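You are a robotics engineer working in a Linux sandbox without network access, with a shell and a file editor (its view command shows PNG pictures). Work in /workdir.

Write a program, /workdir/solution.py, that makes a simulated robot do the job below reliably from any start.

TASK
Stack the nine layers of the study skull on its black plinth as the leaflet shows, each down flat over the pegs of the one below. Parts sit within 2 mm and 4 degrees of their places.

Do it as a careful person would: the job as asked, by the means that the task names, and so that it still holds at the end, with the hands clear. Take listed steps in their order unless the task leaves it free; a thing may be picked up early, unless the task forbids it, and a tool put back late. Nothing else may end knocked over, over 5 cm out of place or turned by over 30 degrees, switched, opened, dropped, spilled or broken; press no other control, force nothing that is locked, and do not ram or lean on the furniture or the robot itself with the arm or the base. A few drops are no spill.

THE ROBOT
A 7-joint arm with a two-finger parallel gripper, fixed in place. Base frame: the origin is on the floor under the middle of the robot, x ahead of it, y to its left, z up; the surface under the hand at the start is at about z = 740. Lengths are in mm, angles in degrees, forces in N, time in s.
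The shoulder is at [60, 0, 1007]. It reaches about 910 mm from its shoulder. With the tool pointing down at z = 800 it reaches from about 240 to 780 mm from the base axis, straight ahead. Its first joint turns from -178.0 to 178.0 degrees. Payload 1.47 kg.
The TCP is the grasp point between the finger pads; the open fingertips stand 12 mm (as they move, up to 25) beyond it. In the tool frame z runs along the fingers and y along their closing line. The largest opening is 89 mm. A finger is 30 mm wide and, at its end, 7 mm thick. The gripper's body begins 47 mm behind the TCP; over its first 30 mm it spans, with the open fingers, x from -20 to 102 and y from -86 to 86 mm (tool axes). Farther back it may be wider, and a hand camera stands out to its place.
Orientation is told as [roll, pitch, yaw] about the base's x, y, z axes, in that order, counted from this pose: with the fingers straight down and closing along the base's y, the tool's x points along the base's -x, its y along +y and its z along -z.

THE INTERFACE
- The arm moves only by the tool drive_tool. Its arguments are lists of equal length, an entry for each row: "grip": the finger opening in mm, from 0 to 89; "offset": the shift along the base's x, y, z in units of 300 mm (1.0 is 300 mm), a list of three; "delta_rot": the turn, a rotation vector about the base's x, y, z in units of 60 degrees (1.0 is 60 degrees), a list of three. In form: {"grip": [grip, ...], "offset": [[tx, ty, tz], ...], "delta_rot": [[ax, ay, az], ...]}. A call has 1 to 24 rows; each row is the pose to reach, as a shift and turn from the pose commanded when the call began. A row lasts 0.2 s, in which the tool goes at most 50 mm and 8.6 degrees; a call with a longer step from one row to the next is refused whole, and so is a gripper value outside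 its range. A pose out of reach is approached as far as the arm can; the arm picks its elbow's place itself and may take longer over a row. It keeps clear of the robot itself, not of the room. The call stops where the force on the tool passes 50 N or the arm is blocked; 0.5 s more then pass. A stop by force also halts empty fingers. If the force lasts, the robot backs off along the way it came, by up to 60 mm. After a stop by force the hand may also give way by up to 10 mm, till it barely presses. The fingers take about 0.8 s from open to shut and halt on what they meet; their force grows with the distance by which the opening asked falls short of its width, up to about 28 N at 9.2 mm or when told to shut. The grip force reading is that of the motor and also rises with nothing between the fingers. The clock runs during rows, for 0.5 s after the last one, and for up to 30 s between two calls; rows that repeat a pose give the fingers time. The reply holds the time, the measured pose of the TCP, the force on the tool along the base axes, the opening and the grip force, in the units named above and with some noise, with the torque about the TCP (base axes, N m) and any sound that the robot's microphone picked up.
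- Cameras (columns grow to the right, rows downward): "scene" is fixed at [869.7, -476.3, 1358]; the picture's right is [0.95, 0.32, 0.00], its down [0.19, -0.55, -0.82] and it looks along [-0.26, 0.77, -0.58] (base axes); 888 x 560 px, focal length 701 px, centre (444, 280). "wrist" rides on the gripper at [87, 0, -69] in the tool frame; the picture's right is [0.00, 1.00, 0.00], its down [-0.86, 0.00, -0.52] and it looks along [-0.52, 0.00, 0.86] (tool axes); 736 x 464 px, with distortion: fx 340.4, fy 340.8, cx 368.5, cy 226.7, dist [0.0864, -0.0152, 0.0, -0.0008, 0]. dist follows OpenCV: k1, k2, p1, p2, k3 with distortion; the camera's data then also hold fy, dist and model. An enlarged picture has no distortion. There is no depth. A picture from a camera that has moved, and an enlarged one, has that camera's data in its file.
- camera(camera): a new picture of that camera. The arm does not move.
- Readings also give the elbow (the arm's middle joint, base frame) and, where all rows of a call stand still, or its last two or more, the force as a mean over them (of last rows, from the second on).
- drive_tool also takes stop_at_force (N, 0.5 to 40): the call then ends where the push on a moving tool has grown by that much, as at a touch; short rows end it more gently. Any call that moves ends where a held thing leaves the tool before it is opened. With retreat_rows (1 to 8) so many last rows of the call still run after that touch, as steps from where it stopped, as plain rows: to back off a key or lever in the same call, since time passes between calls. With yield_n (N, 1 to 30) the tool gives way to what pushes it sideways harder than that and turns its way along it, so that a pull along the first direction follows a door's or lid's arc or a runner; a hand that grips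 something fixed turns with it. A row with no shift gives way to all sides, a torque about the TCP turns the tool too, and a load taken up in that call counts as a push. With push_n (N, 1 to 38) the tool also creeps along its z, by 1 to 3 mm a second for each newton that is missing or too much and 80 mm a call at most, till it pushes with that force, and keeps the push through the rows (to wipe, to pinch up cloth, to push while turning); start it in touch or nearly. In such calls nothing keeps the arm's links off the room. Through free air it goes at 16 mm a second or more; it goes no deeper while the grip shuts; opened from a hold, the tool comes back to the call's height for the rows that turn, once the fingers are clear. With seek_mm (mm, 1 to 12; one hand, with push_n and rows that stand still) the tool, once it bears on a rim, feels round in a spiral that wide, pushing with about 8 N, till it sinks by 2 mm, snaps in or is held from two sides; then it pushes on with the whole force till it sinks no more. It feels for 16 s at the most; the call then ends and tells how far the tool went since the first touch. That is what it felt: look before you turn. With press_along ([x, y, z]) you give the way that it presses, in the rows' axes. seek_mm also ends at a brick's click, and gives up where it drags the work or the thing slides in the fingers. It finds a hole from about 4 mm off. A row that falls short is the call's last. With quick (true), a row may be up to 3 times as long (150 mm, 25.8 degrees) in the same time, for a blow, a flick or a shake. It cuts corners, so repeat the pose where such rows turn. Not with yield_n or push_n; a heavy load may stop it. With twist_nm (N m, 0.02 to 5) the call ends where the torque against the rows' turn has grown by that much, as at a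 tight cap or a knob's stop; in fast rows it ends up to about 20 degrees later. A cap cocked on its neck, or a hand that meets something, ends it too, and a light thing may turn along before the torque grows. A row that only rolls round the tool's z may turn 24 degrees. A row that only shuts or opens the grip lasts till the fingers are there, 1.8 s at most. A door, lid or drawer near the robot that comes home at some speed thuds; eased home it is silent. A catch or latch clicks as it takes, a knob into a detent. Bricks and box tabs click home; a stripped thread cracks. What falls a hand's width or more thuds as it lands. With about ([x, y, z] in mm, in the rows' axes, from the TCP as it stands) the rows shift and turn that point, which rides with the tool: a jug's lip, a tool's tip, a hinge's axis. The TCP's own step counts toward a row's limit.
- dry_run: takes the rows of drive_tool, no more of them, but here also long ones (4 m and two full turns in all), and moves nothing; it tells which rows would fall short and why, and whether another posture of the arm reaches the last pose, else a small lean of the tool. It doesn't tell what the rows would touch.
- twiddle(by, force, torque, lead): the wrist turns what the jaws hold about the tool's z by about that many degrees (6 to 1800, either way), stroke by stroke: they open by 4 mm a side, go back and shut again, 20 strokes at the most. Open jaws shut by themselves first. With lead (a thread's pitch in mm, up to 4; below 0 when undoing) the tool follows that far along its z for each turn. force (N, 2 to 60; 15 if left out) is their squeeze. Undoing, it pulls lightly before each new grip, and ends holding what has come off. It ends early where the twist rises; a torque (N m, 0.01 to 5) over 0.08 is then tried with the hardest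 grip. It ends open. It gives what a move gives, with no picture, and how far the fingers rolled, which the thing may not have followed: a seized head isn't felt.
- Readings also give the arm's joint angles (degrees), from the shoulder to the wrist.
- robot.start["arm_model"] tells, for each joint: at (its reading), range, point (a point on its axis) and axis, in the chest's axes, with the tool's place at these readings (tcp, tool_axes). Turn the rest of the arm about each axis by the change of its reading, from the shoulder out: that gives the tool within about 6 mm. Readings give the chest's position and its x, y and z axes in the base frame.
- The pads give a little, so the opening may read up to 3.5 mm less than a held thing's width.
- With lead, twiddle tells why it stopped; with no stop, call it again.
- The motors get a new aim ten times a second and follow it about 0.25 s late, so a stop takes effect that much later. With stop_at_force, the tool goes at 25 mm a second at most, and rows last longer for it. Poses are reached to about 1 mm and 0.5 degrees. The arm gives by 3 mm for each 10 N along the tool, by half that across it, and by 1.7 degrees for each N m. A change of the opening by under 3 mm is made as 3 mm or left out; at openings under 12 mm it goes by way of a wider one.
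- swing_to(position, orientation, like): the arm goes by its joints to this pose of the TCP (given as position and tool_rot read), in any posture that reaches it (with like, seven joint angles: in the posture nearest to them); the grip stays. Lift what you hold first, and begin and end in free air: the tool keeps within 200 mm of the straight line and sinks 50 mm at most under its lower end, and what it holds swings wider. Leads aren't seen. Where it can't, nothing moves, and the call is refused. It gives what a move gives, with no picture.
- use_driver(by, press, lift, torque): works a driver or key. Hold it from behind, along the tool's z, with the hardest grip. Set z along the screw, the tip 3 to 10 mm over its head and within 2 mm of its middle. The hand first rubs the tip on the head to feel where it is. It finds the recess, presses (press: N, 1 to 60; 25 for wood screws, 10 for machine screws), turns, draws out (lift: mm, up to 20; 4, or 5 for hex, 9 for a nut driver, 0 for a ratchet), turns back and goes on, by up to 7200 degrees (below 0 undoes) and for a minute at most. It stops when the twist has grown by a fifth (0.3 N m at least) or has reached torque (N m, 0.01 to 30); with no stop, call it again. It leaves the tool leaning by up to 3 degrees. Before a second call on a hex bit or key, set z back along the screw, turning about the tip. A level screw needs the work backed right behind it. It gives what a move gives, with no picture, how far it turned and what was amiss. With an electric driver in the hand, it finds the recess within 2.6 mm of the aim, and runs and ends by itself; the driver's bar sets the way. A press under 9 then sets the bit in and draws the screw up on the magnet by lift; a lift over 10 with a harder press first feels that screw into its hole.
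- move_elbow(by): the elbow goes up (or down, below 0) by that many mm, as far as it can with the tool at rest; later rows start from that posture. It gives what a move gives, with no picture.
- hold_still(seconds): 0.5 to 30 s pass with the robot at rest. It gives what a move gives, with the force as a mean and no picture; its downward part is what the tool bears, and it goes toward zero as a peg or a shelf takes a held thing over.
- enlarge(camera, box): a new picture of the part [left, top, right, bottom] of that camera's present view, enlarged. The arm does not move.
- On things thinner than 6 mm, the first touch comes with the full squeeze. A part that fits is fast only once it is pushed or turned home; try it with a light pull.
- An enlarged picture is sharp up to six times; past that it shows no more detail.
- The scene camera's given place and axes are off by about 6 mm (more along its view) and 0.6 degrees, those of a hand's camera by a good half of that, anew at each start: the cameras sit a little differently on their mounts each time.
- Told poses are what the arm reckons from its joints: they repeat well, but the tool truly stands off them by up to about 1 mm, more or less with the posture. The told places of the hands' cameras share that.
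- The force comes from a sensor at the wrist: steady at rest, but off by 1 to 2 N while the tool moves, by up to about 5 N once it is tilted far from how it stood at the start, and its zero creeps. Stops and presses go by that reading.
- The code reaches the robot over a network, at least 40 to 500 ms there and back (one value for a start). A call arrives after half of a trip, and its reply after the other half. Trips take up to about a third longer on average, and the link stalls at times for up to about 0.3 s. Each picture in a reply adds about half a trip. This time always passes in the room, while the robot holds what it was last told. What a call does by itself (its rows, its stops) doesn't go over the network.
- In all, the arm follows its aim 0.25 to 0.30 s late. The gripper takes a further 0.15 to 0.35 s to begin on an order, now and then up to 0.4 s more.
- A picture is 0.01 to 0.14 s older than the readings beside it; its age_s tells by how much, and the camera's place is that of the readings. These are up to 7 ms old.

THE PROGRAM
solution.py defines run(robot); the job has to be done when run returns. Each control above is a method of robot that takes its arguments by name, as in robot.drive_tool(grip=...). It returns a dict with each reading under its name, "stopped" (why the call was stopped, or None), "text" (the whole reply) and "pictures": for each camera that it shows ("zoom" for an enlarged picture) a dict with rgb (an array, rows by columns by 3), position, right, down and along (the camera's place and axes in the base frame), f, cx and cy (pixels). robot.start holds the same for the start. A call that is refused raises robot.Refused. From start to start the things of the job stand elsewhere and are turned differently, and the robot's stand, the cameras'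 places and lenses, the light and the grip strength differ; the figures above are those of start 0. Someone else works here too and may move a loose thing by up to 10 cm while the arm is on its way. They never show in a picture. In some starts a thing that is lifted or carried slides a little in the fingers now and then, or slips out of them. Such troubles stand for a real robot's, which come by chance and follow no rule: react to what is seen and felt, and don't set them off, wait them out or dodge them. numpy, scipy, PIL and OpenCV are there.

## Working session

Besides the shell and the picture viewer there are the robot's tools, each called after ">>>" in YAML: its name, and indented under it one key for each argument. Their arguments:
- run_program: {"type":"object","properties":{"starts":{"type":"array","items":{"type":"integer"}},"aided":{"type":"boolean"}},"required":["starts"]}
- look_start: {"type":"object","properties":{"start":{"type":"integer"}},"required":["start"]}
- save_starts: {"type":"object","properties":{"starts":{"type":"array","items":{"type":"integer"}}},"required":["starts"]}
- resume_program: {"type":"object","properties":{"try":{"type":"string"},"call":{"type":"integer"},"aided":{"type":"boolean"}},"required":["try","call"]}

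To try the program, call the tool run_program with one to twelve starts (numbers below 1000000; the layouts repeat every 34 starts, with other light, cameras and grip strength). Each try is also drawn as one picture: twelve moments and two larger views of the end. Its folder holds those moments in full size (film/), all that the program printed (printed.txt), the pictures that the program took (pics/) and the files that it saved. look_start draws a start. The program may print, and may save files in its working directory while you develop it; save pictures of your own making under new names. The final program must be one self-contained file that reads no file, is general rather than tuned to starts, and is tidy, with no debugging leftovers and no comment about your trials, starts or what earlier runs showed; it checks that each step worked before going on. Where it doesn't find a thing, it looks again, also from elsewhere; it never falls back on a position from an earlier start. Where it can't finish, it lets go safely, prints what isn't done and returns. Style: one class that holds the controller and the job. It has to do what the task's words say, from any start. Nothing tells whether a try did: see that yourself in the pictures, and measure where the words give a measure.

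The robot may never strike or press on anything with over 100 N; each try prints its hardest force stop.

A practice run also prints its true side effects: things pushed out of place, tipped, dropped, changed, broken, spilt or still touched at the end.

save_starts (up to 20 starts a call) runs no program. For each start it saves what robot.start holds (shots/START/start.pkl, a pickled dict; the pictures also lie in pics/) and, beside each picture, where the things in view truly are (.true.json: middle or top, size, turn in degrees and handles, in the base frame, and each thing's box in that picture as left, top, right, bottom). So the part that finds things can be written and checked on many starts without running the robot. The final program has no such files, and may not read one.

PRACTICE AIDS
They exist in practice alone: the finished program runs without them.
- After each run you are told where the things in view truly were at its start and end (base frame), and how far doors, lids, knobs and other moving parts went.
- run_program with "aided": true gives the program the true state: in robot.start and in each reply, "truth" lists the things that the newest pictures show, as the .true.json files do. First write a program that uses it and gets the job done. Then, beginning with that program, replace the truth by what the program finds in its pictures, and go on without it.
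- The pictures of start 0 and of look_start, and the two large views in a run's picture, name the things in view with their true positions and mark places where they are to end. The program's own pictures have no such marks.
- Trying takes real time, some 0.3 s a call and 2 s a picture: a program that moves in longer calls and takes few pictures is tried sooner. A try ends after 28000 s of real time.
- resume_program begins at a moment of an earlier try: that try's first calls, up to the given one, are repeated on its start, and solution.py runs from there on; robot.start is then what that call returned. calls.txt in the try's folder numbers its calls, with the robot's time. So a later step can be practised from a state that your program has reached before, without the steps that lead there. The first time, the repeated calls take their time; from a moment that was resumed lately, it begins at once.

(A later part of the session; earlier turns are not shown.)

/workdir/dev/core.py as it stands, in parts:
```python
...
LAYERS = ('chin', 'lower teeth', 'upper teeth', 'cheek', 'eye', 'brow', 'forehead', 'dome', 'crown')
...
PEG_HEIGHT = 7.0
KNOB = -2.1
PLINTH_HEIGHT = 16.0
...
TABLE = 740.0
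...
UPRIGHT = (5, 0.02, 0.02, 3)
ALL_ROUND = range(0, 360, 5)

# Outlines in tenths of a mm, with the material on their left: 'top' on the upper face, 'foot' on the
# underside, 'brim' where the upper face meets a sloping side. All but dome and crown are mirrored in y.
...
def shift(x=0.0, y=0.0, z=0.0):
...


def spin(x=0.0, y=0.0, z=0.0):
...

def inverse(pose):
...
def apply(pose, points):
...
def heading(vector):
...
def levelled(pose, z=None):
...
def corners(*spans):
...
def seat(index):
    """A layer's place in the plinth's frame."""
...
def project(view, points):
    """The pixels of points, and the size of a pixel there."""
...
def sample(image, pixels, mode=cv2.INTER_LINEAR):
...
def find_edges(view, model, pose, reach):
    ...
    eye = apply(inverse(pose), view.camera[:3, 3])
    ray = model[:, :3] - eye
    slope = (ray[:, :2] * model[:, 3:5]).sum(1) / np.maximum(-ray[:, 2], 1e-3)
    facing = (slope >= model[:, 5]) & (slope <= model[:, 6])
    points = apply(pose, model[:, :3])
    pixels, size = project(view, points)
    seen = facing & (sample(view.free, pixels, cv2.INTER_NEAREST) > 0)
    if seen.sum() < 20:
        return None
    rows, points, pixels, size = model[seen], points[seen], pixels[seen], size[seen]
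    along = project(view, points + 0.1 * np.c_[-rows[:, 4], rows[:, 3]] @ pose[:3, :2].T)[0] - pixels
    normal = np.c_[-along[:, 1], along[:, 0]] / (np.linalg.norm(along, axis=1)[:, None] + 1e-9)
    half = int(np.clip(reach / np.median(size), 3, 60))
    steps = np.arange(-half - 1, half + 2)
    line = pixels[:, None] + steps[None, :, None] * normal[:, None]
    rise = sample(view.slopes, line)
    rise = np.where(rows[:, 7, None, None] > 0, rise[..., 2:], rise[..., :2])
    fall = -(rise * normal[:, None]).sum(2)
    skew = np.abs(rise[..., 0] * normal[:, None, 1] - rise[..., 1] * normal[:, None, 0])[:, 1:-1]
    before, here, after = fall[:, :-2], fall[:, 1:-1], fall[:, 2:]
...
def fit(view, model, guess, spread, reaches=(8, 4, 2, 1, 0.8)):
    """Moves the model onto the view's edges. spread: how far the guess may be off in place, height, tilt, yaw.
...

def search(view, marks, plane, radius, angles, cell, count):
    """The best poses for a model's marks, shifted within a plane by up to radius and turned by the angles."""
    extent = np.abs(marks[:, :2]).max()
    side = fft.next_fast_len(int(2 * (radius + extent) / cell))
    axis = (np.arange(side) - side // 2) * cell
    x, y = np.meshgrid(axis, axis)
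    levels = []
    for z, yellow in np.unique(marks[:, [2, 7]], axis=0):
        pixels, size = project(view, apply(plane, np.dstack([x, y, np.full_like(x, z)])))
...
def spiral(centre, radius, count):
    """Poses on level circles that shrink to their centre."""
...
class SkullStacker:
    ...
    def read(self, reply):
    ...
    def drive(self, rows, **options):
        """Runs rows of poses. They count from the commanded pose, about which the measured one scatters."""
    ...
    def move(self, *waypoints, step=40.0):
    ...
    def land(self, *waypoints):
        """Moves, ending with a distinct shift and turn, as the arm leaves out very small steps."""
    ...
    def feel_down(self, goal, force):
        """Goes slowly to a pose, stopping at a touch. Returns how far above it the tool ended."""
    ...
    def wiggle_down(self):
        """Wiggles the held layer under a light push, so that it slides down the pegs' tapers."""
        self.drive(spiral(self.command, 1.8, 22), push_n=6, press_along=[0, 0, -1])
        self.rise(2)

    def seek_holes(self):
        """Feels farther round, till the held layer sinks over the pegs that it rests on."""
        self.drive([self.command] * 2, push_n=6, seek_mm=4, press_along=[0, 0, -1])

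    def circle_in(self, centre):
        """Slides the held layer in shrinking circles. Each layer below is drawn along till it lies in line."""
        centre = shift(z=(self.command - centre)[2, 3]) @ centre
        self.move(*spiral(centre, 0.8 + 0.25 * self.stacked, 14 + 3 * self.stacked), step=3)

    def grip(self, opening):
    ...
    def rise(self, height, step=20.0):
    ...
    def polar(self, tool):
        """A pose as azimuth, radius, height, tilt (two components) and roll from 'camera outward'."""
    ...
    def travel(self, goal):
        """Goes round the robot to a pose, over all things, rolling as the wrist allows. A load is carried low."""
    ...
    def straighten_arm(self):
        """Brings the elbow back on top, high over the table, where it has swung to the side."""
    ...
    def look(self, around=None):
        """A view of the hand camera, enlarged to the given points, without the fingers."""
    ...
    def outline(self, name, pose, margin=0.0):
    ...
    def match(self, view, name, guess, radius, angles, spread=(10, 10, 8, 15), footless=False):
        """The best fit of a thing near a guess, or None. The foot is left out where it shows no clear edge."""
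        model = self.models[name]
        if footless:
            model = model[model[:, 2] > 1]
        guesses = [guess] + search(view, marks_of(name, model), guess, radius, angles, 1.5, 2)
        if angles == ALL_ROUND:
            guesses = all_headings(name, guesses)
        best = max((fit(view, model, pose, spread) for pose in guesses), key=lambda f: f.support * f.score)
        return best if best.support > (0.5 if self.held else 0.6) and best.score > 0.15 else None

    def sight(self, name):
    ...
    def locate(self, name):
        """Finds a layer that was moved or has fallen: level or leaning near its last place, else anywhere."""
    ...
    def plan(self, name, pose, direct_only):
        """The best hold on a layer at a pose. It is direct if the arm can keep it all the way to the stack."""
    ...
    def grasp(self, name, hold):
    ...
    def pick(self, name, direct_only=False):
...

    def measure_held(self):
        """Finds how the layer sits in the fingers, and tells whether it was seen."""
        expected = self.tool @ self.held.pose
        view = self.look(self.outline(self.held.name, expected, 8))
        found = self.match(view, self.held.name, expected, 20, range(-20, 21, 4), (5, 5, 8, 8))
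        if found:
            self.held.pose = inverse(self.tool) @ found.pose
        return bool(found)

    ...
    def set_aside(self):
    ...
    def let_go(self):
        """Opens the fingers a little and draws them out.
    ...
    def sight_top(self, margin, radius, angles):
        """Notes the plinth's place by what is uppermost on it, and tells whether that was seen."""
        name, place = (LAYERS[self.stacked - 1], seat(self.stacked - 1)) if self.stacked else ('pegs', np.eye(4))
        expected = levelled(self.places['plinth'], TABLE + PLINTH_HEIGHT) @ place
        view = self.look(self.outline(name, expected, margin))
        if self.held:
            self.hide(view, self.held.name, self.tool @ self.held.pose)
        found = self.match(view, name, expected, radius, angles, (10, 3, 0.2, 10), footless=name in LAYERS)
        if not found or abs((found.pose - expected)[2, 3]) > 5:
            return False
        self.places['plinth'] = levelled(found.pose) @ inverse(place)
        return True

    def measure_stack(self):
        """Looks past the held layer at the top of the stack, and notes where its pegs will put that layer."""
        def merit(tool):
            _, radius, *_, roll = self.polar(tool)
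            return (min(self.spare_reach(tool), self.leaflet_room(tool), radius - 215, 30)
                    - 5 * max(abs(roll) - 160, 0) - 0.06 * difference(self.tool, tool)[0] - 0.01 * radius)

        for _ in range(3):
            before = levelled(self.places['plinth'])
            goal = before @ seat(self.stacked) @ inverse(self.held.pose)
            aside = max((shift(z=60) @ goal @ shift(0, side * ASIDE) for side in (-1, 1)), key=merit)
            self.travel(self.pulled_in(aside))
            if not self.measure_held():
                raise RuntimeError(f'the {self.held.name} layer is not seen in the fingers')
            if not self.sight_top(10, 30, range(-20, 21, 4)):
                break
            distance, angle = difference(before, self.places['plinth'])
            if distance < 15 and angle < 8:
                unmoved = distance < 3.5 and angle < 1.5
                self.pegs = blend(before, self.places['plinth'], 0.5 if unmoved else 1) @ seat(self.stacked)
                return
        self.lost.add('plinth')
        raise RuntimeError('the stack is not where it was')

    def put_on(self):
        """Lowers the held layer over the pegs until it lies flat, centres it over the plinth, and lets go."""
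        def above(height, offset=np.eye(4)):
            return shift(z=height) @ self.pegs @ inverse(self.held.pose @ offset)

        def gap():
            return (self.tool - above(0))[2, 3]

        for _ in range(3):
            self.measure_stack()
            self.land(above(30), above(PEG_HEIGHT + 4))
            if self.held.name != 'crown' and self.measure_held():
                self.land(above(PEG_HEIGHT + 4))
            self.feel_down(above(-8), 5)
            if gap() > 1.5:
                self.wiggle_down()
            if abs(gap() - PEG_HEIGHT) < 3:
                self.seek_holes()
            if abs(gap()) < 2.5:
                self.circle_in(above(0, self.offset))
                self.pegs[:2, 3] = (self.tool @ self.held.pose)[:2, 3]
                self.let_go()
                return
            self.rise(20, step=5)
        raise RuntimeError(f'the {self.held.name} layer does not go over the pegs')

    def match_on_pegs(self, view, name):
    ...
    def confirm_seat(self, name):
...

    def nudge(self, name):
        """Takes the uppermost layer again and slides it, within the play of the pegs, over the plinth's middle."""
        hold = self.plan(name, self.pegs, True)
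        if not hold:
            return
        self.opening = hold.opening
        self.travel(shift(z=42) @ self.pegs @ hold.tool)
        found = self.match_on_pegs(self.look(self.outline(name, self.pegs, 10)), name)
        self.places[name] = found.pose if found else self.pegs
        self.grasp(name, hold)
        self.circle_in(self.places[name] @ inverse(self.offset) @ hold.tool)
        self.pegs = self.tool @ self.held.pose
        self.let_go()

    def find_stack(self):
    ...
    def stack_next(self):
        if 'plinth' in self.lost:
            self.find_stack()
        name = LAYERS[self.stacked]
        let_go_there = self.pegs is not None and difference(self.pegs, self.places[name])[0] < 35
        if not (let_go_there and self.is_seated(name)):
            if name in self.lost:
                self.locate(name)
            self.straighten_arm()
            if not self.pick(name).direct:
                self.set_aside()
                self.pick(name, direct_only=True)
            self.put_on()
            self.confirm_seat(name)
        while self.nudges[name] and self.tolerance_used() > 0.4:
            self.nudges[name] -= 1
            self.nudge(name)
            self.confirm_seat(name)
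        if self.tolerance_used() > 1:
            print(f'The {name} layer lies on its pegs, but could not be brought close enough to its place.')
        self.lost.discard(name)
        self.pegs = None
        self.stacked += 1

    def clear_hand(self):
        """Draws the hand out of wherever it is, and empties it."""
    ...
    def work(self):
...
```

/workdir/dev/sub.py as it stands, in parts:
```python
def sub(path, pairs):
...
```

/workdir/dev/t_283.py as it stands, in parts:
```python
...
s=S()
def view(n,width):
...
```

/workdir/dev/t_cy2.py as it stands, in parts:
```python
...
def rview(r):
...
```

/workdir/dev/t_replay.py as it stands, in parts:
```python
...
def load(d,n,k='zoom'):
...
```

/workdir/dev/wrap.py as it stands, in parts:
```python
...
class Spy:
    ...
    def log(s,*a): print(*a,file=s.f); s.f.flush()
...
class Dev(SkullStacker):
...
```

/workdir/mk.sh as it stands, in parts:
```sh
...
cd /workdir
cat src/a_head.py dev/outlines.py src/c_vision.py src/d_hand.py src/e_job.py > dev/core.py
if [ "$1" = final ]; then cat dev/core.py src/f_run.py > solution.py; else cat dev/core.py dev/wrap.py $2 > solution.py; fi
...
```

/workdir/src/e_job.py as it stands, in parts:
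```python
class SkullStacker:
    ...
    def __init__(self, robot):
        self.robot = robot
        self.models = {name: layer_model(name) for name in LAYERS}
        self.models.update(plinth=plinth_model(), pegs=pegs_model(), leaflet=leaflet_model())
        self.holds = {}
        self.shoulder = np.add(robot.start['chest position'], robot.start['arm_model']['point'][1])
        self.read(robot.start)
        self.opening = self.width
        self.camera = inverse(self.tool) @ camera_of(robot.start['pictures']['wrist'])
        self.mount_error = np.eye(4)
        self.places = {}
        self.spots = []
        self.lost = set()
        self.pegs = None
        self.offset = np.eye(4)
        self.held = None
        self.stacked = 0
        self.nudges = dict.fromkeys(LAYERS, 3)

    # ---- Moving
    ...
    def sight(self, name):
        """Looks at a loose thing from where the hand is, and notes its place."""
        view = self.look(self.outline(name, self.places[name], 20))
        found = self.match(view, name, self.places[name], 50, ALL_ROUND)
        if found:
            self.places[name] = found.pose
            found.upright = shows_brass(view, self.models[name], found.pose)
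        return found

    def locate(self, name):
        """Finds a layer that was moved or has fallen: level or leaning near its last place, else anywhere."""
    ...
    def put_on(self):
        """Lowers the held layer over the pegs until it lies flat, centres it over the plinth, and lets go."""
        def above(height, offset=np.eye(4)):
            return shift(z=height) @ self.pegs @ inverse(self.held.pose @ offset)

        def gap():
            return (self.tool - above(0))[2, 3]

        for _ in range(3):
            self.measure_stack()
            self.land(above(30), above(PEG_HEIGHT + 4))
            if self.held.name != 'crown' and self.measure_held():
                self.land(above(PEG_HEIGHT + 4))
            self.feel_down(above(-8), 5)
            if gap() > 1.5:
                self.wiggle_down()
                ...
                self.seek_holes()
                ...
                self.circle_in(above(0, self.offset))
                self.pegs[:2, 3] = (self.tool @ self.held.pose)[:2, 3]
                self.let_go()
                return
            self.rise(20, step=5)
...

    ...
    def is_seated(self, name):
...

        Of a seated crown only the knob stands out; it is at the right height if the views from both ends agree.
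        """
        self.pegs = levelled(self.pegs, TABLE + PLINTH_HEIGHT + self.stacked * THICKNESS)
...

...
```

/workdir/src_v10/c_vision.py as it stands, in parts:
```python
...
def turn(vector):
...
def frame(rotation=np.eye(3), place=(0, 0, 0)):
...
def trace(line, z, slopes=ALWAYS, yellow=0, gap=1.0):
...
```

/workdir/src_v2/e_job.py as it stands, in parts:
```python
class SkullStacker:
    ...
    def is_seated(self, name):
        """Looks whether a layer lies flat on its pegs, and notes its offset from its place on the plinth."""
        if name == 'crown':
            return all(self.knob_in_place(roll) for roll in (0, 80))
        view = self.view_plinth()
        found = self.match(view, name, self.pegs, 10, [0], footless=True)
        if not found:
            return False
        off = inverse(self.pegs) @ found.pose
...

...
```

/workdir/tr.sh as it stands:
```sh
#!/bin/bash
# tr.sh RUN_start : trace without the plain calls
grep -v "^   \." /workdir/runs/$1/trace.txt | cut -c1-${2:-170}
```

View /workdir/a.png

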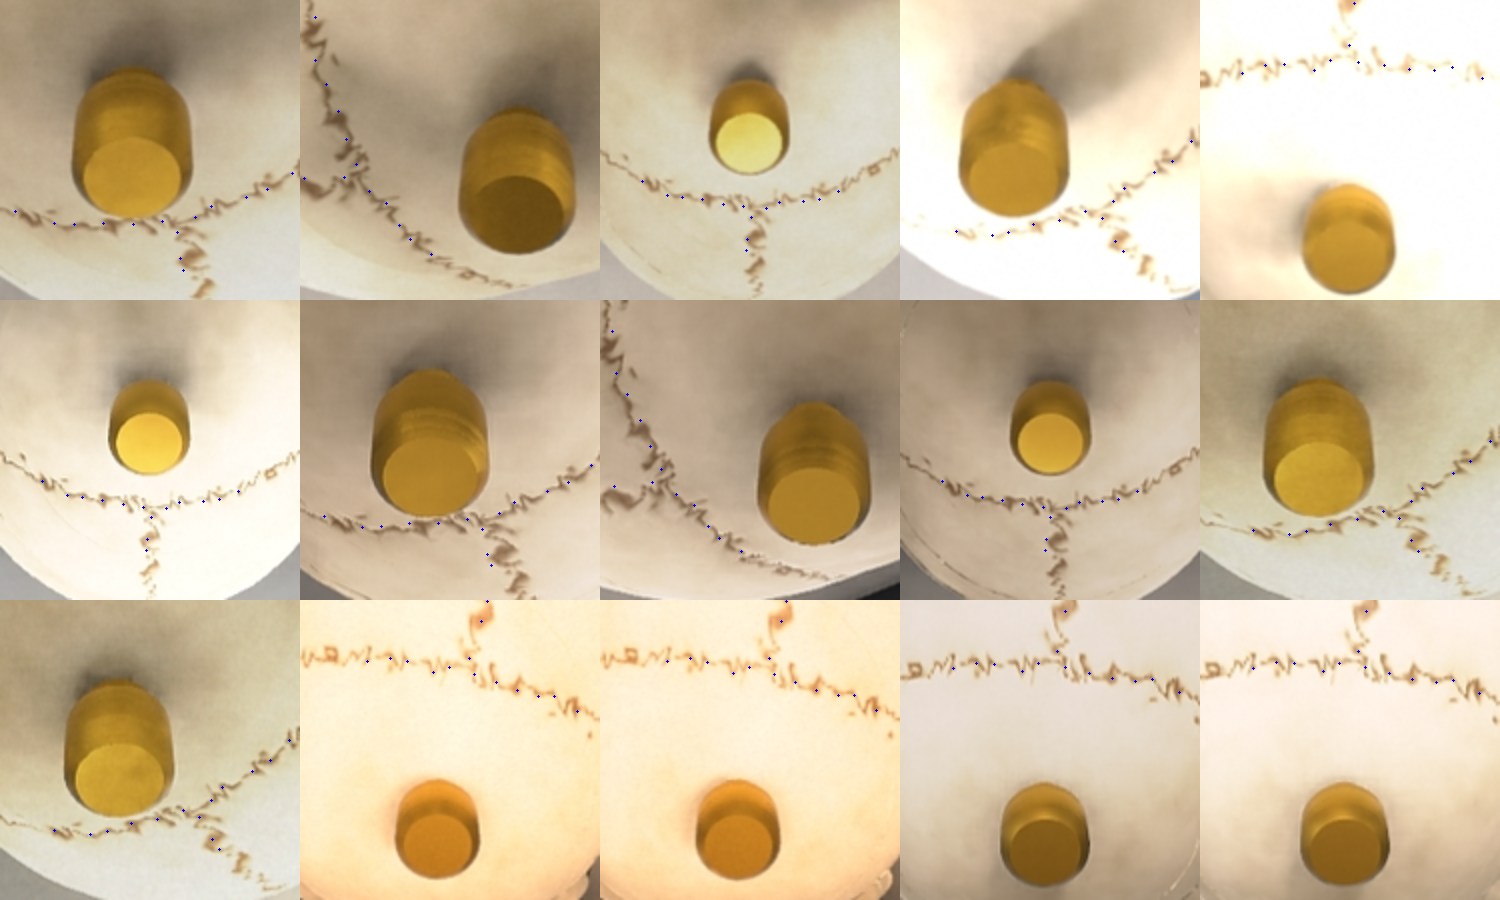

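```bash
cd /workdir && python3 - <<'E'
import sys
sys.path.insert(0,'dev')
from sub import sub
from core import *
S=np.array([[-23.0, -17.2, 3.0], [-24.5, -13.5, 3.5], [-24.8, -10.5, 4.0], [-24.2, -5.8, 5.5], [-25.8, -3.2, 5.0], [-28.0, -0.2, 4.5], [-34.2, 0.5, 2.0], [-25.5, 1.2, 5.0], [-25.0, 5.2, 5.0], [-24.2, 9.2, 4.5], [-24.0, 13.2, 4.0], [-24.2, 16.2, 2.5]])
S=apply(shift(KNOB)@spin(z=.6)@shift(-KNOB),S).round(1)+0
rows=[', '.join(str(tuple(p)) for p in S[i:i+4].tolist()) for i in (0,4,8)]
table="# The brownest spots of the sutures on the crown.\nSUTURES = ("+",\n           ".join(rows)+")\n"
print(table)
sub('src/a_head.py',[("ALL_ROUND = range(0, 360, 5)\n","ALL_ROUND = range(0, 360, 5)\n\n"+table)])
sub('src/c_vision.py',[('''def search(view, marks''','''def suture_offset(view, pose):
    """By what shift along x and what turn about its knob the crown's sutures are off a pose."""
    offsets = corners(np.arange(-4, 4.1, 0.25), np.arange(-15, 15.1, 0.5))
    spots = [apply(pose @ shift(KNOB + x) @ spin(z=angle) @ shift(-KNOB), SUTURES) for x, angle in offsets]
    pixels, size = project(view, np.array(spots))
    fine, coarse = (sample(cv2.GaussianBlur(view.shades[1], (0, 0), blur / size.mean()), pixels) for blur in (0.5, 2))
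    return offsets[(fine - coarse).mean(1).argmax()]


def search(view, marks''')])
sub('src/e_job.py',[
("""        self.drive(spiral(self.command, 1.8, 22), push_n=6, press_along=[0, 0, -1])
        self.rise(2)
""","""        self.drive(spiral(self.command, 1.8, 22), push_n=6, press_along=[0, 0, -1])
        self.rise(3.5)
"""),
("""push_n=6, seek_mm=4, press_along=[0, 0, -1])
""","""push_n=6, seek_mm=4, press_along=[0, 0, -1])
        self.rise(3.5)
"""),
('''        """Slides the held layer in shrinking circles. Each layer below is drawn along till it lies in line."""
        centre = shift(z=(self.command - centre)[2, 3]) @ centre
        self.move(*spiral(centre, 0.8 + 0.25 * self.stacked, 14 + 3 * self.stacked), step=3)
''','''        """Moves the held layer, barely lifted, in shrinking circles. The pegs draw the layers below into line."""
        centre = shift(z=max((self.command - centre)[2, 3], 0)) @ centre
        circles = spiral(centre, 0.8 + 0.25 * self.stacked, 14 + 3 * self.stacked)
        self.move(*(shift(z=1.2) @ pose for pose in (self.command, *circles)), centre, step=3)
'''),
('''        return best if best.support > (0.5 if self.held else 0.6) and best.score > 0.15 else None
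''','''        for _ in range(3 if name == 'crown' and not footless else 0):
            best = fit(view, model, best.pose, spread, (2, 1, 0.8))
        return best if best.support > (0.5 if self.held else 0.6) and best.score > 0.15 else None
'''),
("""            before = levelled(self.places['plinth'])
""","""            before = levelled(self.places['plinth'], TABLE + PLINTH_HEIGHT)
"""),
("""        self.places['plinth'] = levelled(found.pose) @ inverse(place)
""","""        self.places['plinth'] = levelled(found.pose, expected[2, 3]) @ inverse(place)
"""),
("""        def gap():
            return (self.tool - above(0))[2, 3]
""","""        def feel_gap():
            return self.feel_down(above(-8), 5) - 8
"""),
("""            self.feel_down(above(-8), 5)
            if gap() > 1.5:
                self.wiggle_down()
            if abs(gap() - PEG_HEIGHT) < 3:
                self.seek_holes()
            if abs(gap()) < 2.5:
""","""            gap = feel_gap()
            if gap > 1.5:
                self.wiggle_down()
                gap = feel_gap()
            if abs(gap - PEG_HEIGHT) < 2.5:
                self.seek_holes()
                gap = feel_gap()
            if -2.5 < gap <= 1.5:
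"""),
("""            return None
        implied = found.pose""","""            return None
        if name == 'crown' and (np.abs(suture_offset(view, found.pose)) > (1.5, 3.5)).any():
            return None
        implied = found.pose"""),
('''    def nudge(self, name):
        """Takes the uppermost layer again and slides it, within the play of the pegs, over the plinth's middle."""
        hold = self.plan(name, self.pegs, True)
        if not hold:
            return
        self.opening = hold.opening
        self.travel(shift(z=42) @ self.pegs @ hold.tool)
        found = self.match_on_pegs(self.look(self.outline(name, self.pegs, 10)), name)
        self.places[name] = found.pose if found else self.pegs
        self.grasp(name, hold)
        self.circle_in(self.places[name] @ inverse(self.offset) @ hold.tool)
        self.pegs = self.tool @ self.held.pose
        self.let_go()
''','''    def retake(self, name):
        """Takes hold of the uppermost layer again. Returns the hold, or None where that can't be done."""
        hold = self.plan(name, self.pegs, True)
        if not hold:
            return None
        self.opening = hold.opening
        self.travel(shift(z=42) @ self.pegs @ hold.tool)
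        found = self.match_on_pegs(self.look(self.outline(name, self.pegs, 10)), name)
        if not found:
            return None
        self.places[name] = found.pose
        self.grasp(name, hold)
        return hold

    def nudge(self, name):
        """Slides the uppermost layer, within the play of the pegs, over the plinth's middle."""
        hold = self.retake(name)
        if hold:
            self.circle_in(self.places[name] @ inverse(self.offset) @ hold.tool)
            self.pegs = self.tool @ self.held.pose
            self.let_go()
'''),
("""            if name in self.lost:
                self.locate(name)
            self.straighten_arm()
            if not self.pick(name).direct:
                self.set_aside()
                self.pick(name, direct_only=True)
            self.put_on()
""","""            if let_go_there and name == 'crown' and self.retake(name):
                self.rise(15, step=5)
            else:
                self.fetch(name)
            self.put_on()
"""),
('''    def measure_held(self):''','''    def fetch(self, name):
        """Picks a layer up in a hold that serves to stack it, setting it down in between where need be."""
        if name in self.lost:
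            self.locate(name)
        self.straighten_arm()
        if not self.pick(name).direct:
            self.set_aside()
            self.pick(name, direct_only=True)

    def measure_held(self):'''),
])
E
./mk.sh; cp final_v4.py solution.py; cat > dev/t_sut4.py <<'E'
from t_cy2 import *
C=pickle.load(open('/tmp/crowns.pkl','rb')); O=[]
for n,r,p in C:
    t=r['truth'].get('crown'); o=suture_offset(rview(r),p); e=((t['yaw']-90-heading(p[:3,0])+180)%360-180) if t else 0; O.append([*o,o[1]-e])
    if abs(o[0])>.8 or abs(o[1])>2: print(n,o,round(e,1))
O=np.array(O); print(len(O),O.mean(0),O.std(0),O.min(0),O.max(0))
P=shift(453,-169,756)@spin(z=-179.4)
for n in (350,354):
    v,t=view(n,89); s.pegs=P@seat(8); f=s.match_on_pegs(v,'crown'); print(n,suture_offset(v,f.pose))
import glob
E=[]
for fn in sorted(glob.glob('/workdir/runs/0[3-5]*/rec.pkl')):
    try: R=pickle.load(open(fn,'rb'))
    except Exception: continue
    for r in R:
        if r.get('who') in('sight','measure_held') and r['name']=='crown' and r['found'] is not None and 'crown' in r['truth']:
            s.held=r['who']!='sight'; f=s.match(rview(r),'crown',r['guess'],*r['a'],**r['k']); E.append((heading(f.pose[:3,0])-r['truth']['crown']['yaw']+270)%360-180)
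print(np.round(E,1))
E
cd dev && python3 t_sut4.py
```

```text
# The brownest spots of the sutures on the crown.
SUTURES = ((-22.8, -17.4, 3.0), (-24.4, -13.7, 3.5), (-24.7, -10.7, 4.0), (-24.1, -6.0, 5.5),
           (-25.8, -3.4, 5.0), (-28.0, -0.5, 4.5), (-34.2, 0.2, 2.0), (-25.5, 1.0, 5.0),
           (-25.1, 5.0, 5.0), (-24.3, 9.0, 4.5), (-24.1, 13.0, 4.0), (-24.4, 16.0, 2.5))

1366 solution.py
027_start103 [-0.25  2.5 ] 2.2
027_start103 [-0.25  3.  ] 2.2
027_start103 [0.75 2.5 ] 2.2
043_start267 [-0.5  3.5] 3.0
043_start267 [-0.25  3.5 ] 3.0
043_start267 [0.25 3.5 ] 3.0
054_start226 [ 3.75 -0.5 ] 0.0
055_start259 [ 2.5 -1.5] 0.1
222 [-0.09459459  0.52252252 -0.05629615] [0.43567548 0.73945252 0.39632281] [-0.75       -1.5        -1.59879581] [3.75       3.5        1.08674722]
350 [ 0.75 -9.  ]
354 [ 3. -9.]
[-0.7 -0.2 -1.1  0.3  0.1 -0.   0.1  0.1  0.6 -0.2  0.4  0.   0.  -0.
 -0.   0.  -0.2  0.  -0.1 -0.5  0.5  0.5  0.2  0.3 -1.5 -0.2  0.6 -0.4
 -0.1  0.2  0.   0.2  0.2  0.2  0.8  0.2  0.3 -0.5 -0.4 -0.2 -1.3 -0.6
  0.3  0.5  0.9  0.3  0.4  0.2  0.2 -0.2 -0.6  0.2  0.2 -0.7 -1.6 -0.3
 -0.2  0.   0.2  0.3  0.9  0.   0.1 -0.4  0.7 -0.2 -0.4  0.2  0.2 -0.2
  0.7  0.7  0.2 -0.3  0.4 -0.5 -0.  -0.2  0.8  0.3  0.3  0.1  0.5]
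```

```bash
cd /workdir/dev && cat > t_sut5.py <<'E'
from t_cy2 import *
C=pickle.load(open('/tmp/crowns.pkl','rb'))
offsets = corners(np.arange(-4, 4.1, 0.25), np.arange(-15, 15.1, 0.5))
L=np.array([apply(shift(KNOB + x) @ spin(z=angle) @ shift(-KNOB), SUTURES) for x, angle in offsets])
near=(np.abs(offsets)<=(1.5,4.5)).all(1); out={}; T=[]
for n,r,p in C:
    v=rview(r); pixels,size=project(v,apply(p,L))
    for k in (0,.25,.5,1):
      for b in (.5,.35):
        fine,coarse=(sample(cv2.GaussianBlur(v.shades[1]-k*v.shades[0],(0,0),blur/size.mean()),pixels) for blur in (b,2))
        for nm,d in (('mean',(fine-coarse).mean(1)),('med',np.median(fine-coarse,1))):
            out.setdefault((k,b,nm),[]).append(d[~near].max()/d[near].max())
    if out[0,.5,'mean'][-1]>.9: T.append(cv2.resize(cv2.imdecode(r['pic'],1)[...,::-1],(600,380))); print(n)
for k,v in out.items(): print(k,np.sort(v)[-5:].round(2),np.median(v).round(2))
cv2.imwrite('/workdir/a.png',np.hstack(T[:3]))
E
python3 t_sut5.py
```

```text
025_start50
043_start267
051_start267
054_start226
055_start259
(0, 0.5, 'mean') [0.91 0.95 0.97 1.46 1.68] 0.36
(0, 0.5, 'med') [0.72 0.77 0.8  0.82 0.97] 0.47
(0, 0.35, 'mean') [0.79 0.79 0.84 1.14 1.32] 0.33
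(0, 0.35, 'med') [0.64 0.65 0.76 0.81 0.87] 0.44
(0.25, 0.5, 'mean') [0.62 0.64 0.82 0.83 0.85] 0.34
(0.25, 0.5, 'med') [0.7  0.71 0.78 0.85 0.94] 0.47
(0.25, 0.35, 'mean') [0.58 0.61 0.79 0.79 0.8 ] 0.32
(0.25, 0.35, 'med') [0.62 0.62 0.78 0.82 0.84] 0.45
(0.5, 0.5, 'mean') [0.59 0.64 0.82 0.82 0.85] 0.34
(0.5, 0.5, 'med') [0.68 0.68 0.79 0.8  0.94] 0.47
(0.5, 0.35, 'mean') [0.56 0.58 0.78 0.8  0.8 ] 0.32
(0.5, 0.35, 'med') [0.6  0.61 0.77 0.78 0.81] 0.45
(1, 0.5, 'mean') [0.55 0.64 0.82 0.83 0.86] 0.35
(1, 0.5, 'med') [0.64 0.67 0.78 0.81 0.92] 0.48
(1, 0.35, 'mean') [0.55 0.56 0.78 0.81 0.81] 0.33
(1, 0.35, 'med') [0.6  0.62 0.73 0.77 0.79] 0.46
```

```bash
cd /workdir && python3 - <<'E'
import sys
sys.path.insert(0,'dev')
from sub import sub
sub('src/c_vision.py',[("""    fine, coarse = (sample(cv2.GaussianBlur(view.shades[1], (0, 0), blur / size.mean()), pixels) for blur in (0.5, 2))
""","""    brown = view.shades[1] - 0.5 * view.shades[0]
    fine, coarse = (sample(cv2.GaussianBlur(brown, (0, 0), blur / size.mean()), pixels) for blur in (0.35, 2))
""")])
E
grep -n "LEAFLET" runs/057_start283/trace.txt; grep -B3 "M 102 " runs/057_start283/trace.txt | cut -c1-120
cat > dev/x_crown.py <<'E'

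def run(robot):
    st=pickle.load(open('/workdir/shots/283/start.pkl','rb'))
    class R:
        start=st; Refused=robot.Refused
        def __getattr__(s,k): return getattr(robot,k)
    spy=Spy(R()); d=Dev(spy); spy.job=d; d.read(robot.start); d.opening=0
    rec=pickle.load(open('/workdir/runs/057_start283/rec.pkl','rb'))
    tr=open('/workdir/runs/057_start283/trace.txt').read().split('\n')
    get=lambda key:(lambda a:frame(turn(a[1]),a[0]))(eval([l for l in tr if l.startswith(key)][-1][len(key):].replace('][','],[')))
    d.mount_error=get('MOUNT'); d.places['leaflet']=get('LEAFLET'); d.places['plinth']=rec[96]['found']; d.stacked=8
    for i in range(9): d.places[LAYERS[i]]=d.places['plinth']@seat(i)
    d.held=SimpleNamespace(name='crown',pose=inverse(rec[102]['tool'])@rec[102]['found'],width=14,opening=28)
    d.spots=[d.polar(shift(x,y,748))[:2] for x,y in ((365,-377),(581,5),(541,-373),(369,-19))]
    fault=[None]; ms=d.measure_stack
    def faulty():
        ms(); f=fault[0]; fault[0]=None
        if not f: return
        yaw,dx,dy,drop=f; spy.log('FAULT',f)
        d.held.pose=d.held.pose@shift(dx,dy)@spin(z=yaw)
        if drop:
            d.land(*(shift(z=h)@d.pegs@inverse(d.held.pose) for h in (30,drop)))
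            spy.drive_tool(grip=[22.]*2,offset=[[0,0,0]]*2,delta_rot=[[0,0,0]]*2); d.opening=22; h=d.held; d.held=None; d.places['crown']=d.tool@h.pose; d.lost.add('crown'); d.grip(28); raise RuntimeError('dropped')
    d.measure_stack=faulty
    def state():
        spy.camera(camera='scene'); T=spy.truth; return [(T[n]['centre'],T[n]['yaw'],T[n]['tilt']) for n in ('dome','crown')]
    try:
        d.put_on(); d.confirm_seat('crown')
        for f in FAULTS:
            d.stacked=8; d.nudges['crown']=3; d.offs=[]; d.pegs=d.places['plinth']@seat(8); fault[0]=f
            try: d.retake('crown'); d.rise(15,step=5); d.put_on()
            except RuntimeError as e: print(' first:',e,state()[1]); d.clear_hand()
            d.work(); print(f,state(),str(d.offs).replace(', ',','),d.reply['clock'])
            if d.stacked<9: break
    except Exception: traceback.print_exc()
    finally: pickle.dump(d.rec,open('rec.pkl','wb'))
FAULTS=[(6,0,0,0),(-6,0,0,0),(8,0,1,0),(-9,0,1.5,0),(4,0,0,0),(0,4,0,0),(8,0,2.5,9),(-8,0,2.5,9),(0,5,0,11),(0,0,4,30),(0,0,12,30)]
E
./mk.sh dev dev/x_crown.py
```

```text
32:LEAFLET [675.57, -206.08, 736.35][-2.52, -59.76, -2.6]
   e [0.21, -0.17, 0.66][-0.03, 0.01, -0.03]
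   . 322 drive 22 677.8 [454.1, -54.0, 947.7] [-0.1, 0.0, 179.9] F [-0.2, 0.4, -1.0] w 14.0 ff 28.0 q [12, -13, -18, 133
   . 323 drive 2 678.8 [454.1, -53.9, 947.6] [-0.1, 0.0, -179.6] F [-0.5, 0.3, -1.3] w 14.0 ff 27.9 q [12, -13, -18, 133
 M 102 measure_held crown sup 0.91 sc 0.68 vs guess [0.03, 0.65, 0.39][-0.1, 0.09, 0.06] z 905.82 tilt 0.26
1404 solution.py
```

>>> save_starts:
  starts: [283]

```text
shots/283: start.pkl, pics/000_scene.true.json, pics/000_wrist.true.json
```

>>> resume_program:
  try: "057_start283"
  call: 323
  aided: true

```text
start 283: the program ran to its end; ended at 2670 s after 864 calls; force stops 0; side effects: none; picture: runs/064_start283/film.png
truly, at the start (base frame, mm): skull plinth middle [446.0, -168.0, 751.0], turned -89.0 degrees; chin layer middle [365.0, -377.0, 757.0], turned -88.0 degrees; lower teeth layer middle [581.0, 5.0, 757.0], turned 89.0 degrees; upper teeth layer middle [542.0, -511.0, 757.0], turned -49.0 degrees; cheek layer middle [541.0, -373.0, 757.0], turned -88.0 degrees; eye layer middle [369.0, -19.0, 757.0], turned 43.0 degrees; brow layer middle [334.0, -492.0, 757.0], turned 85.0 degrees; forehead layer middle [550.0, 193.0, 754.0], turned -115.0 degrees; dome layer middle [308.0, 109.0, 756.0], turned -90.0 degrees; crown layer middle [359.0, 210.0, 754.0], turned -135.0 degrees; skull board middle [430.0, 50.0, 744.0], turned -90.0 degrees; skull leaflet middle [794.0, -199.0, 873.0], turned -93.0 degrees
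truly, at the end (base frame, mm): skull plinth middle [446.0, -169.0, 751.0], turned -89.0 degrees; chin layer middle [444.0, -169.0, 765.0], turned -89.0 degrees; lower teeth layer middle [452.0, -169.0, 776.0], turned -89.0 degrees; upper teeth layer middle [457.0, -169.0, 787.0], turned -89.0 degrees; cheek layer middle [462.0, -169.0, 799.0], turned -89.0 degrees; eye layer middle [465.0, -169.0, 810.0], turned -89.0 degrees; brow layer middle [464.0, -169.0, 821.0], turned -90.0 degrees; forehead layer middle [467.0, -169.0, 832.0], turned -90.0 degrees; dome layer middle [464.0, -169.0, 842.0], turned -90.0 degrees; crown layer middle [457.0, -170.0, 860.0], turned -90.0 degrees; skull board middle [430.0, 50.0, 744.0], turned -90.0 degrees; layer board middle [454.0, -434.0, 744.0], turned -88.0 degrees; skull leaflet middle [794.0, -199.0, 873.0], turned -93.0 degrees
169.0, 860.0], -89.0, 0)] ['P',(0.5,0.0),(1.6,0.6),[1.0,0.3],'N',(-0.4,0.5),(0.7,1.1),[0.2,0.8],'N',(0.3,0.2),(1.2,0.9),[0.7,0.6],'N',(0.1,0.1),(1.2,0.8),[0.6,0.5]] 1200.9
All nine layers are stacked.
(-9, 0, 1.5, 0) [([463.0, -169.0, 842.0], -89.0, 0), ([456.0, -169.0, 860.0], -89.0, 0)] ['P',(-1.4,0.5),(-0.4,1.2),[-0.9,0.9],'N',(0.3,0.0),(1.2,0.7),[0.8,0.4],'N',(-0.2,0.5),(0.8,1.0),[0.3,0.8],'N',(0.2,-0.0),(1.4,0.5),[0.8,0.2]] 1403.6
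All nine layers are stacked.
(4, 0, 0, 0) [([464.0, -170.0, 842.0], -91.0, 0), ([457.0, -170.0, 860.0], -91.0, 0)] [(-0.6,0.3),(0.6,0.9),[-0.0,0.6]] 1459.0
 first: the crown layer has slipped out of the fingers ([363.0, -303.0, 760.0], 153.0, 11)
Trouble: the crown layer has slipped out of the fingers.
All nine layers are stacked.
(0, 4, 0, 0) [([464.0, -170.0, 842.0], -89.0, 0), ([457.0, -169.0, 860.0], -89.0, 0)] ['P',(-0.3,0.1),(0.8,0.7),[0.3,0.4],'N',(-0.5,0.4),(0.5,1.0),[-0.0,0.7]] 1660.8
 first: dropped ([458.0, -168.0, 863.0], -97.0, 6)
All nine layers are stacked.
(8, 0, 2.5, 9) [([463.0, -169.0, 842.0], -90.0, 0), ([456.0, -169.0, 860.0], -90.0, 0)] ['?','?',[-0.0,0.7],(0.1,0.3),(1.2,1.0),[0.7,0.7],'N',(-0.3,0.6),(0.8,1.3),[0.3,0.9],'N',(0.1,-0.1),(1.1,0.6),[0.6,0.3]] 1840.7
 first: dropped ([454.0, -166.0, 863.0], -82.0, 7)
All nine layers are stacked.
(-8, 0, 2.5, 9) [([464.0, -169.0, 842.0], -89.0, 0), ([457.0, -169.0, 860.0], -89.0, 0)] ['?','?',[0.6,0.3],(0.7,1.2),(1.8,1.7),[1.3,1.4],'N',(0.6,0.4),(1.6,1.1),[1.1,0.8],'N',(-0.9,0.2),(0.1,0.9),[-0.4,0.5]] 2020.2
 first: dropped ([462.0, -169.0, 865.0], -89.0, 0)
All nine layers are stacked.
(0, 5, 0, 11) [([464.0, -169.0, 842.0], -89.0, 0), ([457.0, -170.0, 860.0], -88.0, 0)] [(-2.9,0.2),'?',[-0.4,0.5],(0.7,0.7),(1.7,1.3),[1.2,1.0],'N',(-0.6,0.5),(0.3,1.2),[-0.1,0.8],'N',(-0.3,0.7),(0.7,1.4),[0.2,1.0],'N',(-0.5,0.6),(0.5,1.2),[-0.0,0.9]] 2243.7
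 first: dropped ([455.0, -158.0, 863.0], -90.0, 11)
All nine layers are stacked.
(0, 0, 4, 30) [([464.0, -169.0, 842.0], -89.0, 0), ([457.0, -169.0, 860.0], -89.0, 0)] ['?','?',[-0.0,0.9],(0.5,-1.0),(1.5,-0.2),[1.0,-0.6],'N',(0.1,0.3),(1.2,0.9),[0.6,0.6],'N',(-0.5,0.2),(0.7,0.9),[0.1,0.5]] 2422.9
 first: dropped ([451.0, -142.0, 860.0], -88.0, 0)
All nine layers are stacked.
(0, 0, 12, 30) [([464.0, -169.0, 842.0], -90.0, 0), ([457.0, -170.0, 860.0], -90.0, 0)] ['?','?',[0.1,0.5],(0.5,0.5),(1.3,1.2),[0.9,0.9],'N',(-0.2,0.6),(0.8,1.1),[0.3,0.9],'N',(-0.6,0.6),(0.5,1.1),[-0.0,0.9],'N',(-0.5,0.5),(0.4,1.2),[-0.1,0.9]] 2669.4
```

```bash
cd /workdir && cp final_v4.py solution.py; grep -c "All nine" runs/064_start283/printed.txt; grep "^(" runs/064_start283/printed.txt | cut -c1-92 | head -3; cat > dev/t_kh.py <<'E'
from t_cy2 import *
import glob
E=[];Y=[]
for fn in sorted(glob.glob('/workdir/runs/0[3-5]*/rec.pkl')):
    try: R=pickle.load(open(fn,'rb'))
    except Exception: continue
    ys=[]
    for r in R:
        if r.get('who')=='measure_held' and r['found'] is not None:
            h=inverse(r['tool'])@r['found']; x=inverse(h)[0,3]; ys.append(apply(h,(x,0,22 if r['name']=='crown' else 8))[1])
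            if r['name']=='crown':
                s.held=1; v=rview(r); g=s.match(v,'crown',r['guess'],*r['a'],**r['k']).pose; s.pegs=g@shift(1,1,.5); f=s.match_on_pegs(v,'crown')
                E.append((inverse(r['tool'])@f.pose-inverse(r['tool'])@g)[:2,3] if f else (9,9))
    if ys: Y.append((np.mean(ys),np.std(ys)))
print(np.round(E,1).T); print(np.round(Y,1).T)
E
cd dev; python3 t_kh.py; cd ..; ./tr.sh 064_start283 | grep CIRCLE | sed 's/.*ends//; s/F.*//' | tr -d '\n'
```

```text
11
(6, 0, 0, 0) [([463.0, -170.0, 842.0], -92.0, 0), ([456.0, -169.0, 860.0], -92.0, 0)] ['P',(
(-6, 0, 0, 0) [([463.0, -169.0, 842.0], -88.0, 0), ([456.0, -169.0, 860.0], -88.0, 0)] ['P',
(8, 0, 1, 0) [([463.0, -169.0, 842.0], -89.0, 0), ([456.0, -169.0, 860.0], -89.0, 0)] ['P',(
[[-0.3  9.   9.   9.   9.   9.  11.3  9.   9.   9.   9.  -0.9  9.   9.
   9.   9.   9.   9.   0.3  9.   9.   9.   9.   9.  10.9  9.   9.   9.
   9.   9.   9.  -0.1 -0.7 -3.8  9.   0.3  9.   9. ]
 [ 2.   9.   9.   9.   9.   9.  -2.7  9.   9.   9.   9.   2.2  9.   9.
   9.   9.   9.   9.   0.5  9.   9.   9.   9.   9.   3.   9.   9.   9.
   9.   9.   9.   1.8 -2.7 -1.5  9.  -2.3  9.   9. ]]
[[ 0.3 -0.5  0.3  0.3  0.   0.1 -0.3 -0.5 -0.   0.2  0.3 -0.2  0.4  0.5
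   0.3 -0.2  0.   0.2  0.4  0.7 -0.1 -0.1 -0.   0.3 -0.3  0.3  0.4  0.6
  -0.2  0.1 -0.2 -0.3 -0.1 -0.4 -0.1 -0.1 -0.1  0.3]
 [ 0.2  0.2  0.2  0.2  0.1  0.2  0.1  0.2  0.2  0.2  0.2  0.1  0.2  0.2
   0.2  0.2  0.2  0.1  0.2  0.1  0.2  0.1  0.1  0.1  0.1  0.1  0.2  0.2
   0.1  0.2  0.1  0.2  0.1  0.2  0.1  0.1  0.2  0.2]]
 [-0.08 -0.41]  [0.17 0.55]  [0.82 0.11]  [ 0.13 -0.61]  [ 0.31 -0.51]  [ 0.02 -0.2 ]  [-0.16 -0.38]  [ 0.17 -0.39]  [ 0.41 -0.57]  [ 0.07 -0.68]  [0.35 0.25]  [-0.09 -0.03]  [ 0.52 -0.38]  [-0.09  0.17]  [ 0.29 -0.07]  [ 0.75 -0.01]  [ 0.47 -0.34]  [-0.47  0.33]  [-0.37 -0.17]  [-0.69  0.1 ]  [ 0.15 -0.21]  [ 0.01 -0.61]  [0.6  0.16]  [-0.12 -0.75]  [ 0.33 -0.05]  [ 0.68 -0.13]  [ 0.31 -0.67]  [0.94 0.19]  [-0.14 -0.38]  [0.39 0.18]  [ 0.17 -0.22]  [-0.12 -0.36]  [ 0.18 -0.14]  [-0.08 -0.11] 
```

```bash
cd /workdir && python3 - <<'E'
import sys
sys.path.insert(0,'dev')
from sub import sub
sub('src/e_job.py',[
("""        if name == 'crown' and (np.abs(suture_offset(view, found.pose)) > (1.5, 3.5)).any():
            return None
""","""        if name == 'crown':
            lean, angle = suture_offset(view, found.pose)
            if abs(lean) > 1.5 or abs(angle) > 3.5:
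                return None
            found.pose = found.pose @ spin(z=angle)
"""),
('''        """Takes hold of the uppermost layer again. Returns the hold, or None where that can't be done."""
        hold = self.plan(name, self.pegs, True)
        if not hold:
            return None
''','''        """Takes hold of the uppermost layer again, and tells whether that could be done."""
        hold = self.plan(name, self.pegs, True)
        if not hold:
            return False
'''),
("""        if not found:
            return None
        self.places[name] = found.pose
        self.grasp(name, hold)
        return hold
""","""        if found:
            self.places[name] = found.pose
            self.grasp(name, hold)
            self.held.pose[1, 3] = self.jaw_middle
        return bool(found)
"""),
("""        hold = self.retake(name)
        if hold:
            self.circle_in(self.places[name] @ inverse(self.offset) @ hold.tool)
""","""        if self.retake(name):
            self.circle_in(self.places[name] @ inverse(self.held.pose @ self.offset))
"""),
("""                self.pegs[:2, 3] = (self.tool @ self.held.pose)[:2, 3]
""","""                self.pegs[:2, 3] = (self.tool @ self.held.pose)[:2, 3]
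                self.jaw_middle = self.held.pose[1, 3]
"""),
("""        self.held = None
        self.stacked = 0
""","""        self.held = None
        self.jaw_middle = 0.0
        self.stacked = 0
"""),
("""        Of a seated crown only the knob stands out; it is at the right height if the views from both ends agree.
""","""        A seated crown shows only its knob and sutures; it is at the right height if views from both ends agree.
"""),
])
E
sed -n '/def put_on/,/def find_stack/p' src/e_job.py; ./mk.sh
```

```text
    def put_on(self):
        """Lowers the held layer over the pegs until it lies flat, centres it over the plinth, and lets go."""
        def above(height, offset=np.eye(4)):
            return shift(z=height) @ self.pegs @ inverse(self.held.pose @ offset)

        def feel_gap():
            return self.feel_down(above(-8), 5) - 8

        for _ in range(3):
            self.measure_stack()
            self.land(above(30), above(PEG_HEIGHT + 4))
            if self.held.name != 'crown' and self.measure_held():
                self.land(above(PEG_HEIGHT + 4))
            gap = feel_gap()
            if gap > 1.5:
                self.wiggle_down()
                gap = feel_gap()
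            if abs(gap - PEG_HEIGHT) < 2.5:
                self.seek_holes()
                gap = feel_gap()
            if -2.5 < gap <= 1.5:
                self.circle_in(above(0, self.offset))
                self.pegs[:2, 3] = (self.tool @ self.held.pose)[:2, 3]
                self.jaw_middle = self.held.pose[1, 3]
                self.let_go()
                return
            self.rise(20, step=5)
        raise RuntimeError(f'the {self.held.name} layer does not go over the pegs')

    def match_on_pegs(self, view, name):
        return self.match(view, name, self.pegs, 10, [0], UPRIGHT, footless=True)

    def seen_offset(self, view, name):
        """A layer's offset from its place on the plinth, or None unless it is seen flat on its pegs."""
        found = self.match_on_pegs(view, name)
        free = found if name == 'crown' else self.match(view, name, self.pegs, 10, [0], footless=True)
        if not (found and free):
            return None
        off = inverse(self.pegs) @ free.pose
        if np.hypot(*off[:2, 3]) > 3.2 or abs(off[2, 3]) > 2.5 or tilt_of(off) > 1.5:
            return None
        if name == 'crown':
            lean, angle = suture_offset(view, found.pose)
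            if abs(lean) > 1.5 or abs(angle) > 3.5:
                return None
            found.pose = found.pose @ spin(z=angle)
        implied = found.pose @ inverse(seat(self.stacked))
        for index in range(self.stacked + 1):
            self.hide(view, LAYERS[index], implied @ seat(index))
        plinth = self.match(view, 'plinth', implied, 5, [0], UPRIGHT)
        if not plinth or difference(implied, plinth.pose)[0] > 4.5:
            self.lost.add('plinth')
            return None
        return inverse(plinth.pose @ seat(self.stacked)) @ found.pose

    def is_seated(self, name):
        """Looks whether a layer lies flat on its pegs, and notes its offset.

        A seated crown shows only its knob and sutures; it is at the right height if views from both ends agree.
        """
        self.pegs = levelled(self.pegs, TABLE + PLINTH_HEIGHT + self.stacked * THICKNESS)
        first = self.seen_offset(self.view_plinth(), name)
        second = self.seen_offset(self.view_plinth(other_end=True), name) if name == 'crown' else first
        if first is None or second is None or difference(first, second)[0] > 2.8:
            return False
        self.offset = blend(first, second, 0.5)
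        self.places['plinth'] = self.pegs @ inverse(seat(self.stacked))
        return True

    def confirm_seat(self, name):
        if not self.is_seated(name):
            self.lost.add(name)
            raise RuntimeError(f'the {name} layer does not lie flat in its place')

    def tolerance_used(self):
        """The offset of the uppermost layer, as a share of what is allowed."""
        return np.divide(difference(np.eye(4), self.offset), TOLERANCE).max()

    def retake(self, name):
        """Takes hold of the uppermost layer again, and tells whether that could be done."""
        hold = self.plan(name, self.pegs, True)
        if not hold:
            return False
        self.opening = hold.opening
        self.travel(shift(z=42) @ self.pegs @ hold.tool)
        found = self.match_on_pegs(self.look(self.outline(name, self.pegs, 10)), name)
        if found:
            self.places[name] = found.pose
            self.grasp(name, hold)
            self.held.pose[1, 3] = self.jaw_middle
        return bool(found)

    def nudge(self, name):
        """Slides the uppermost layer, within the play of the pegs, over the plinth's middle."""
        if self.retake(name):
            self.circle_in(self.places[name] @ inverse(self.held.pose @ self.offset))
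            self.pegs = self.tool @ self.held.pose
            self.let_go()

    def find_stack(self):
1371 solution.py
```

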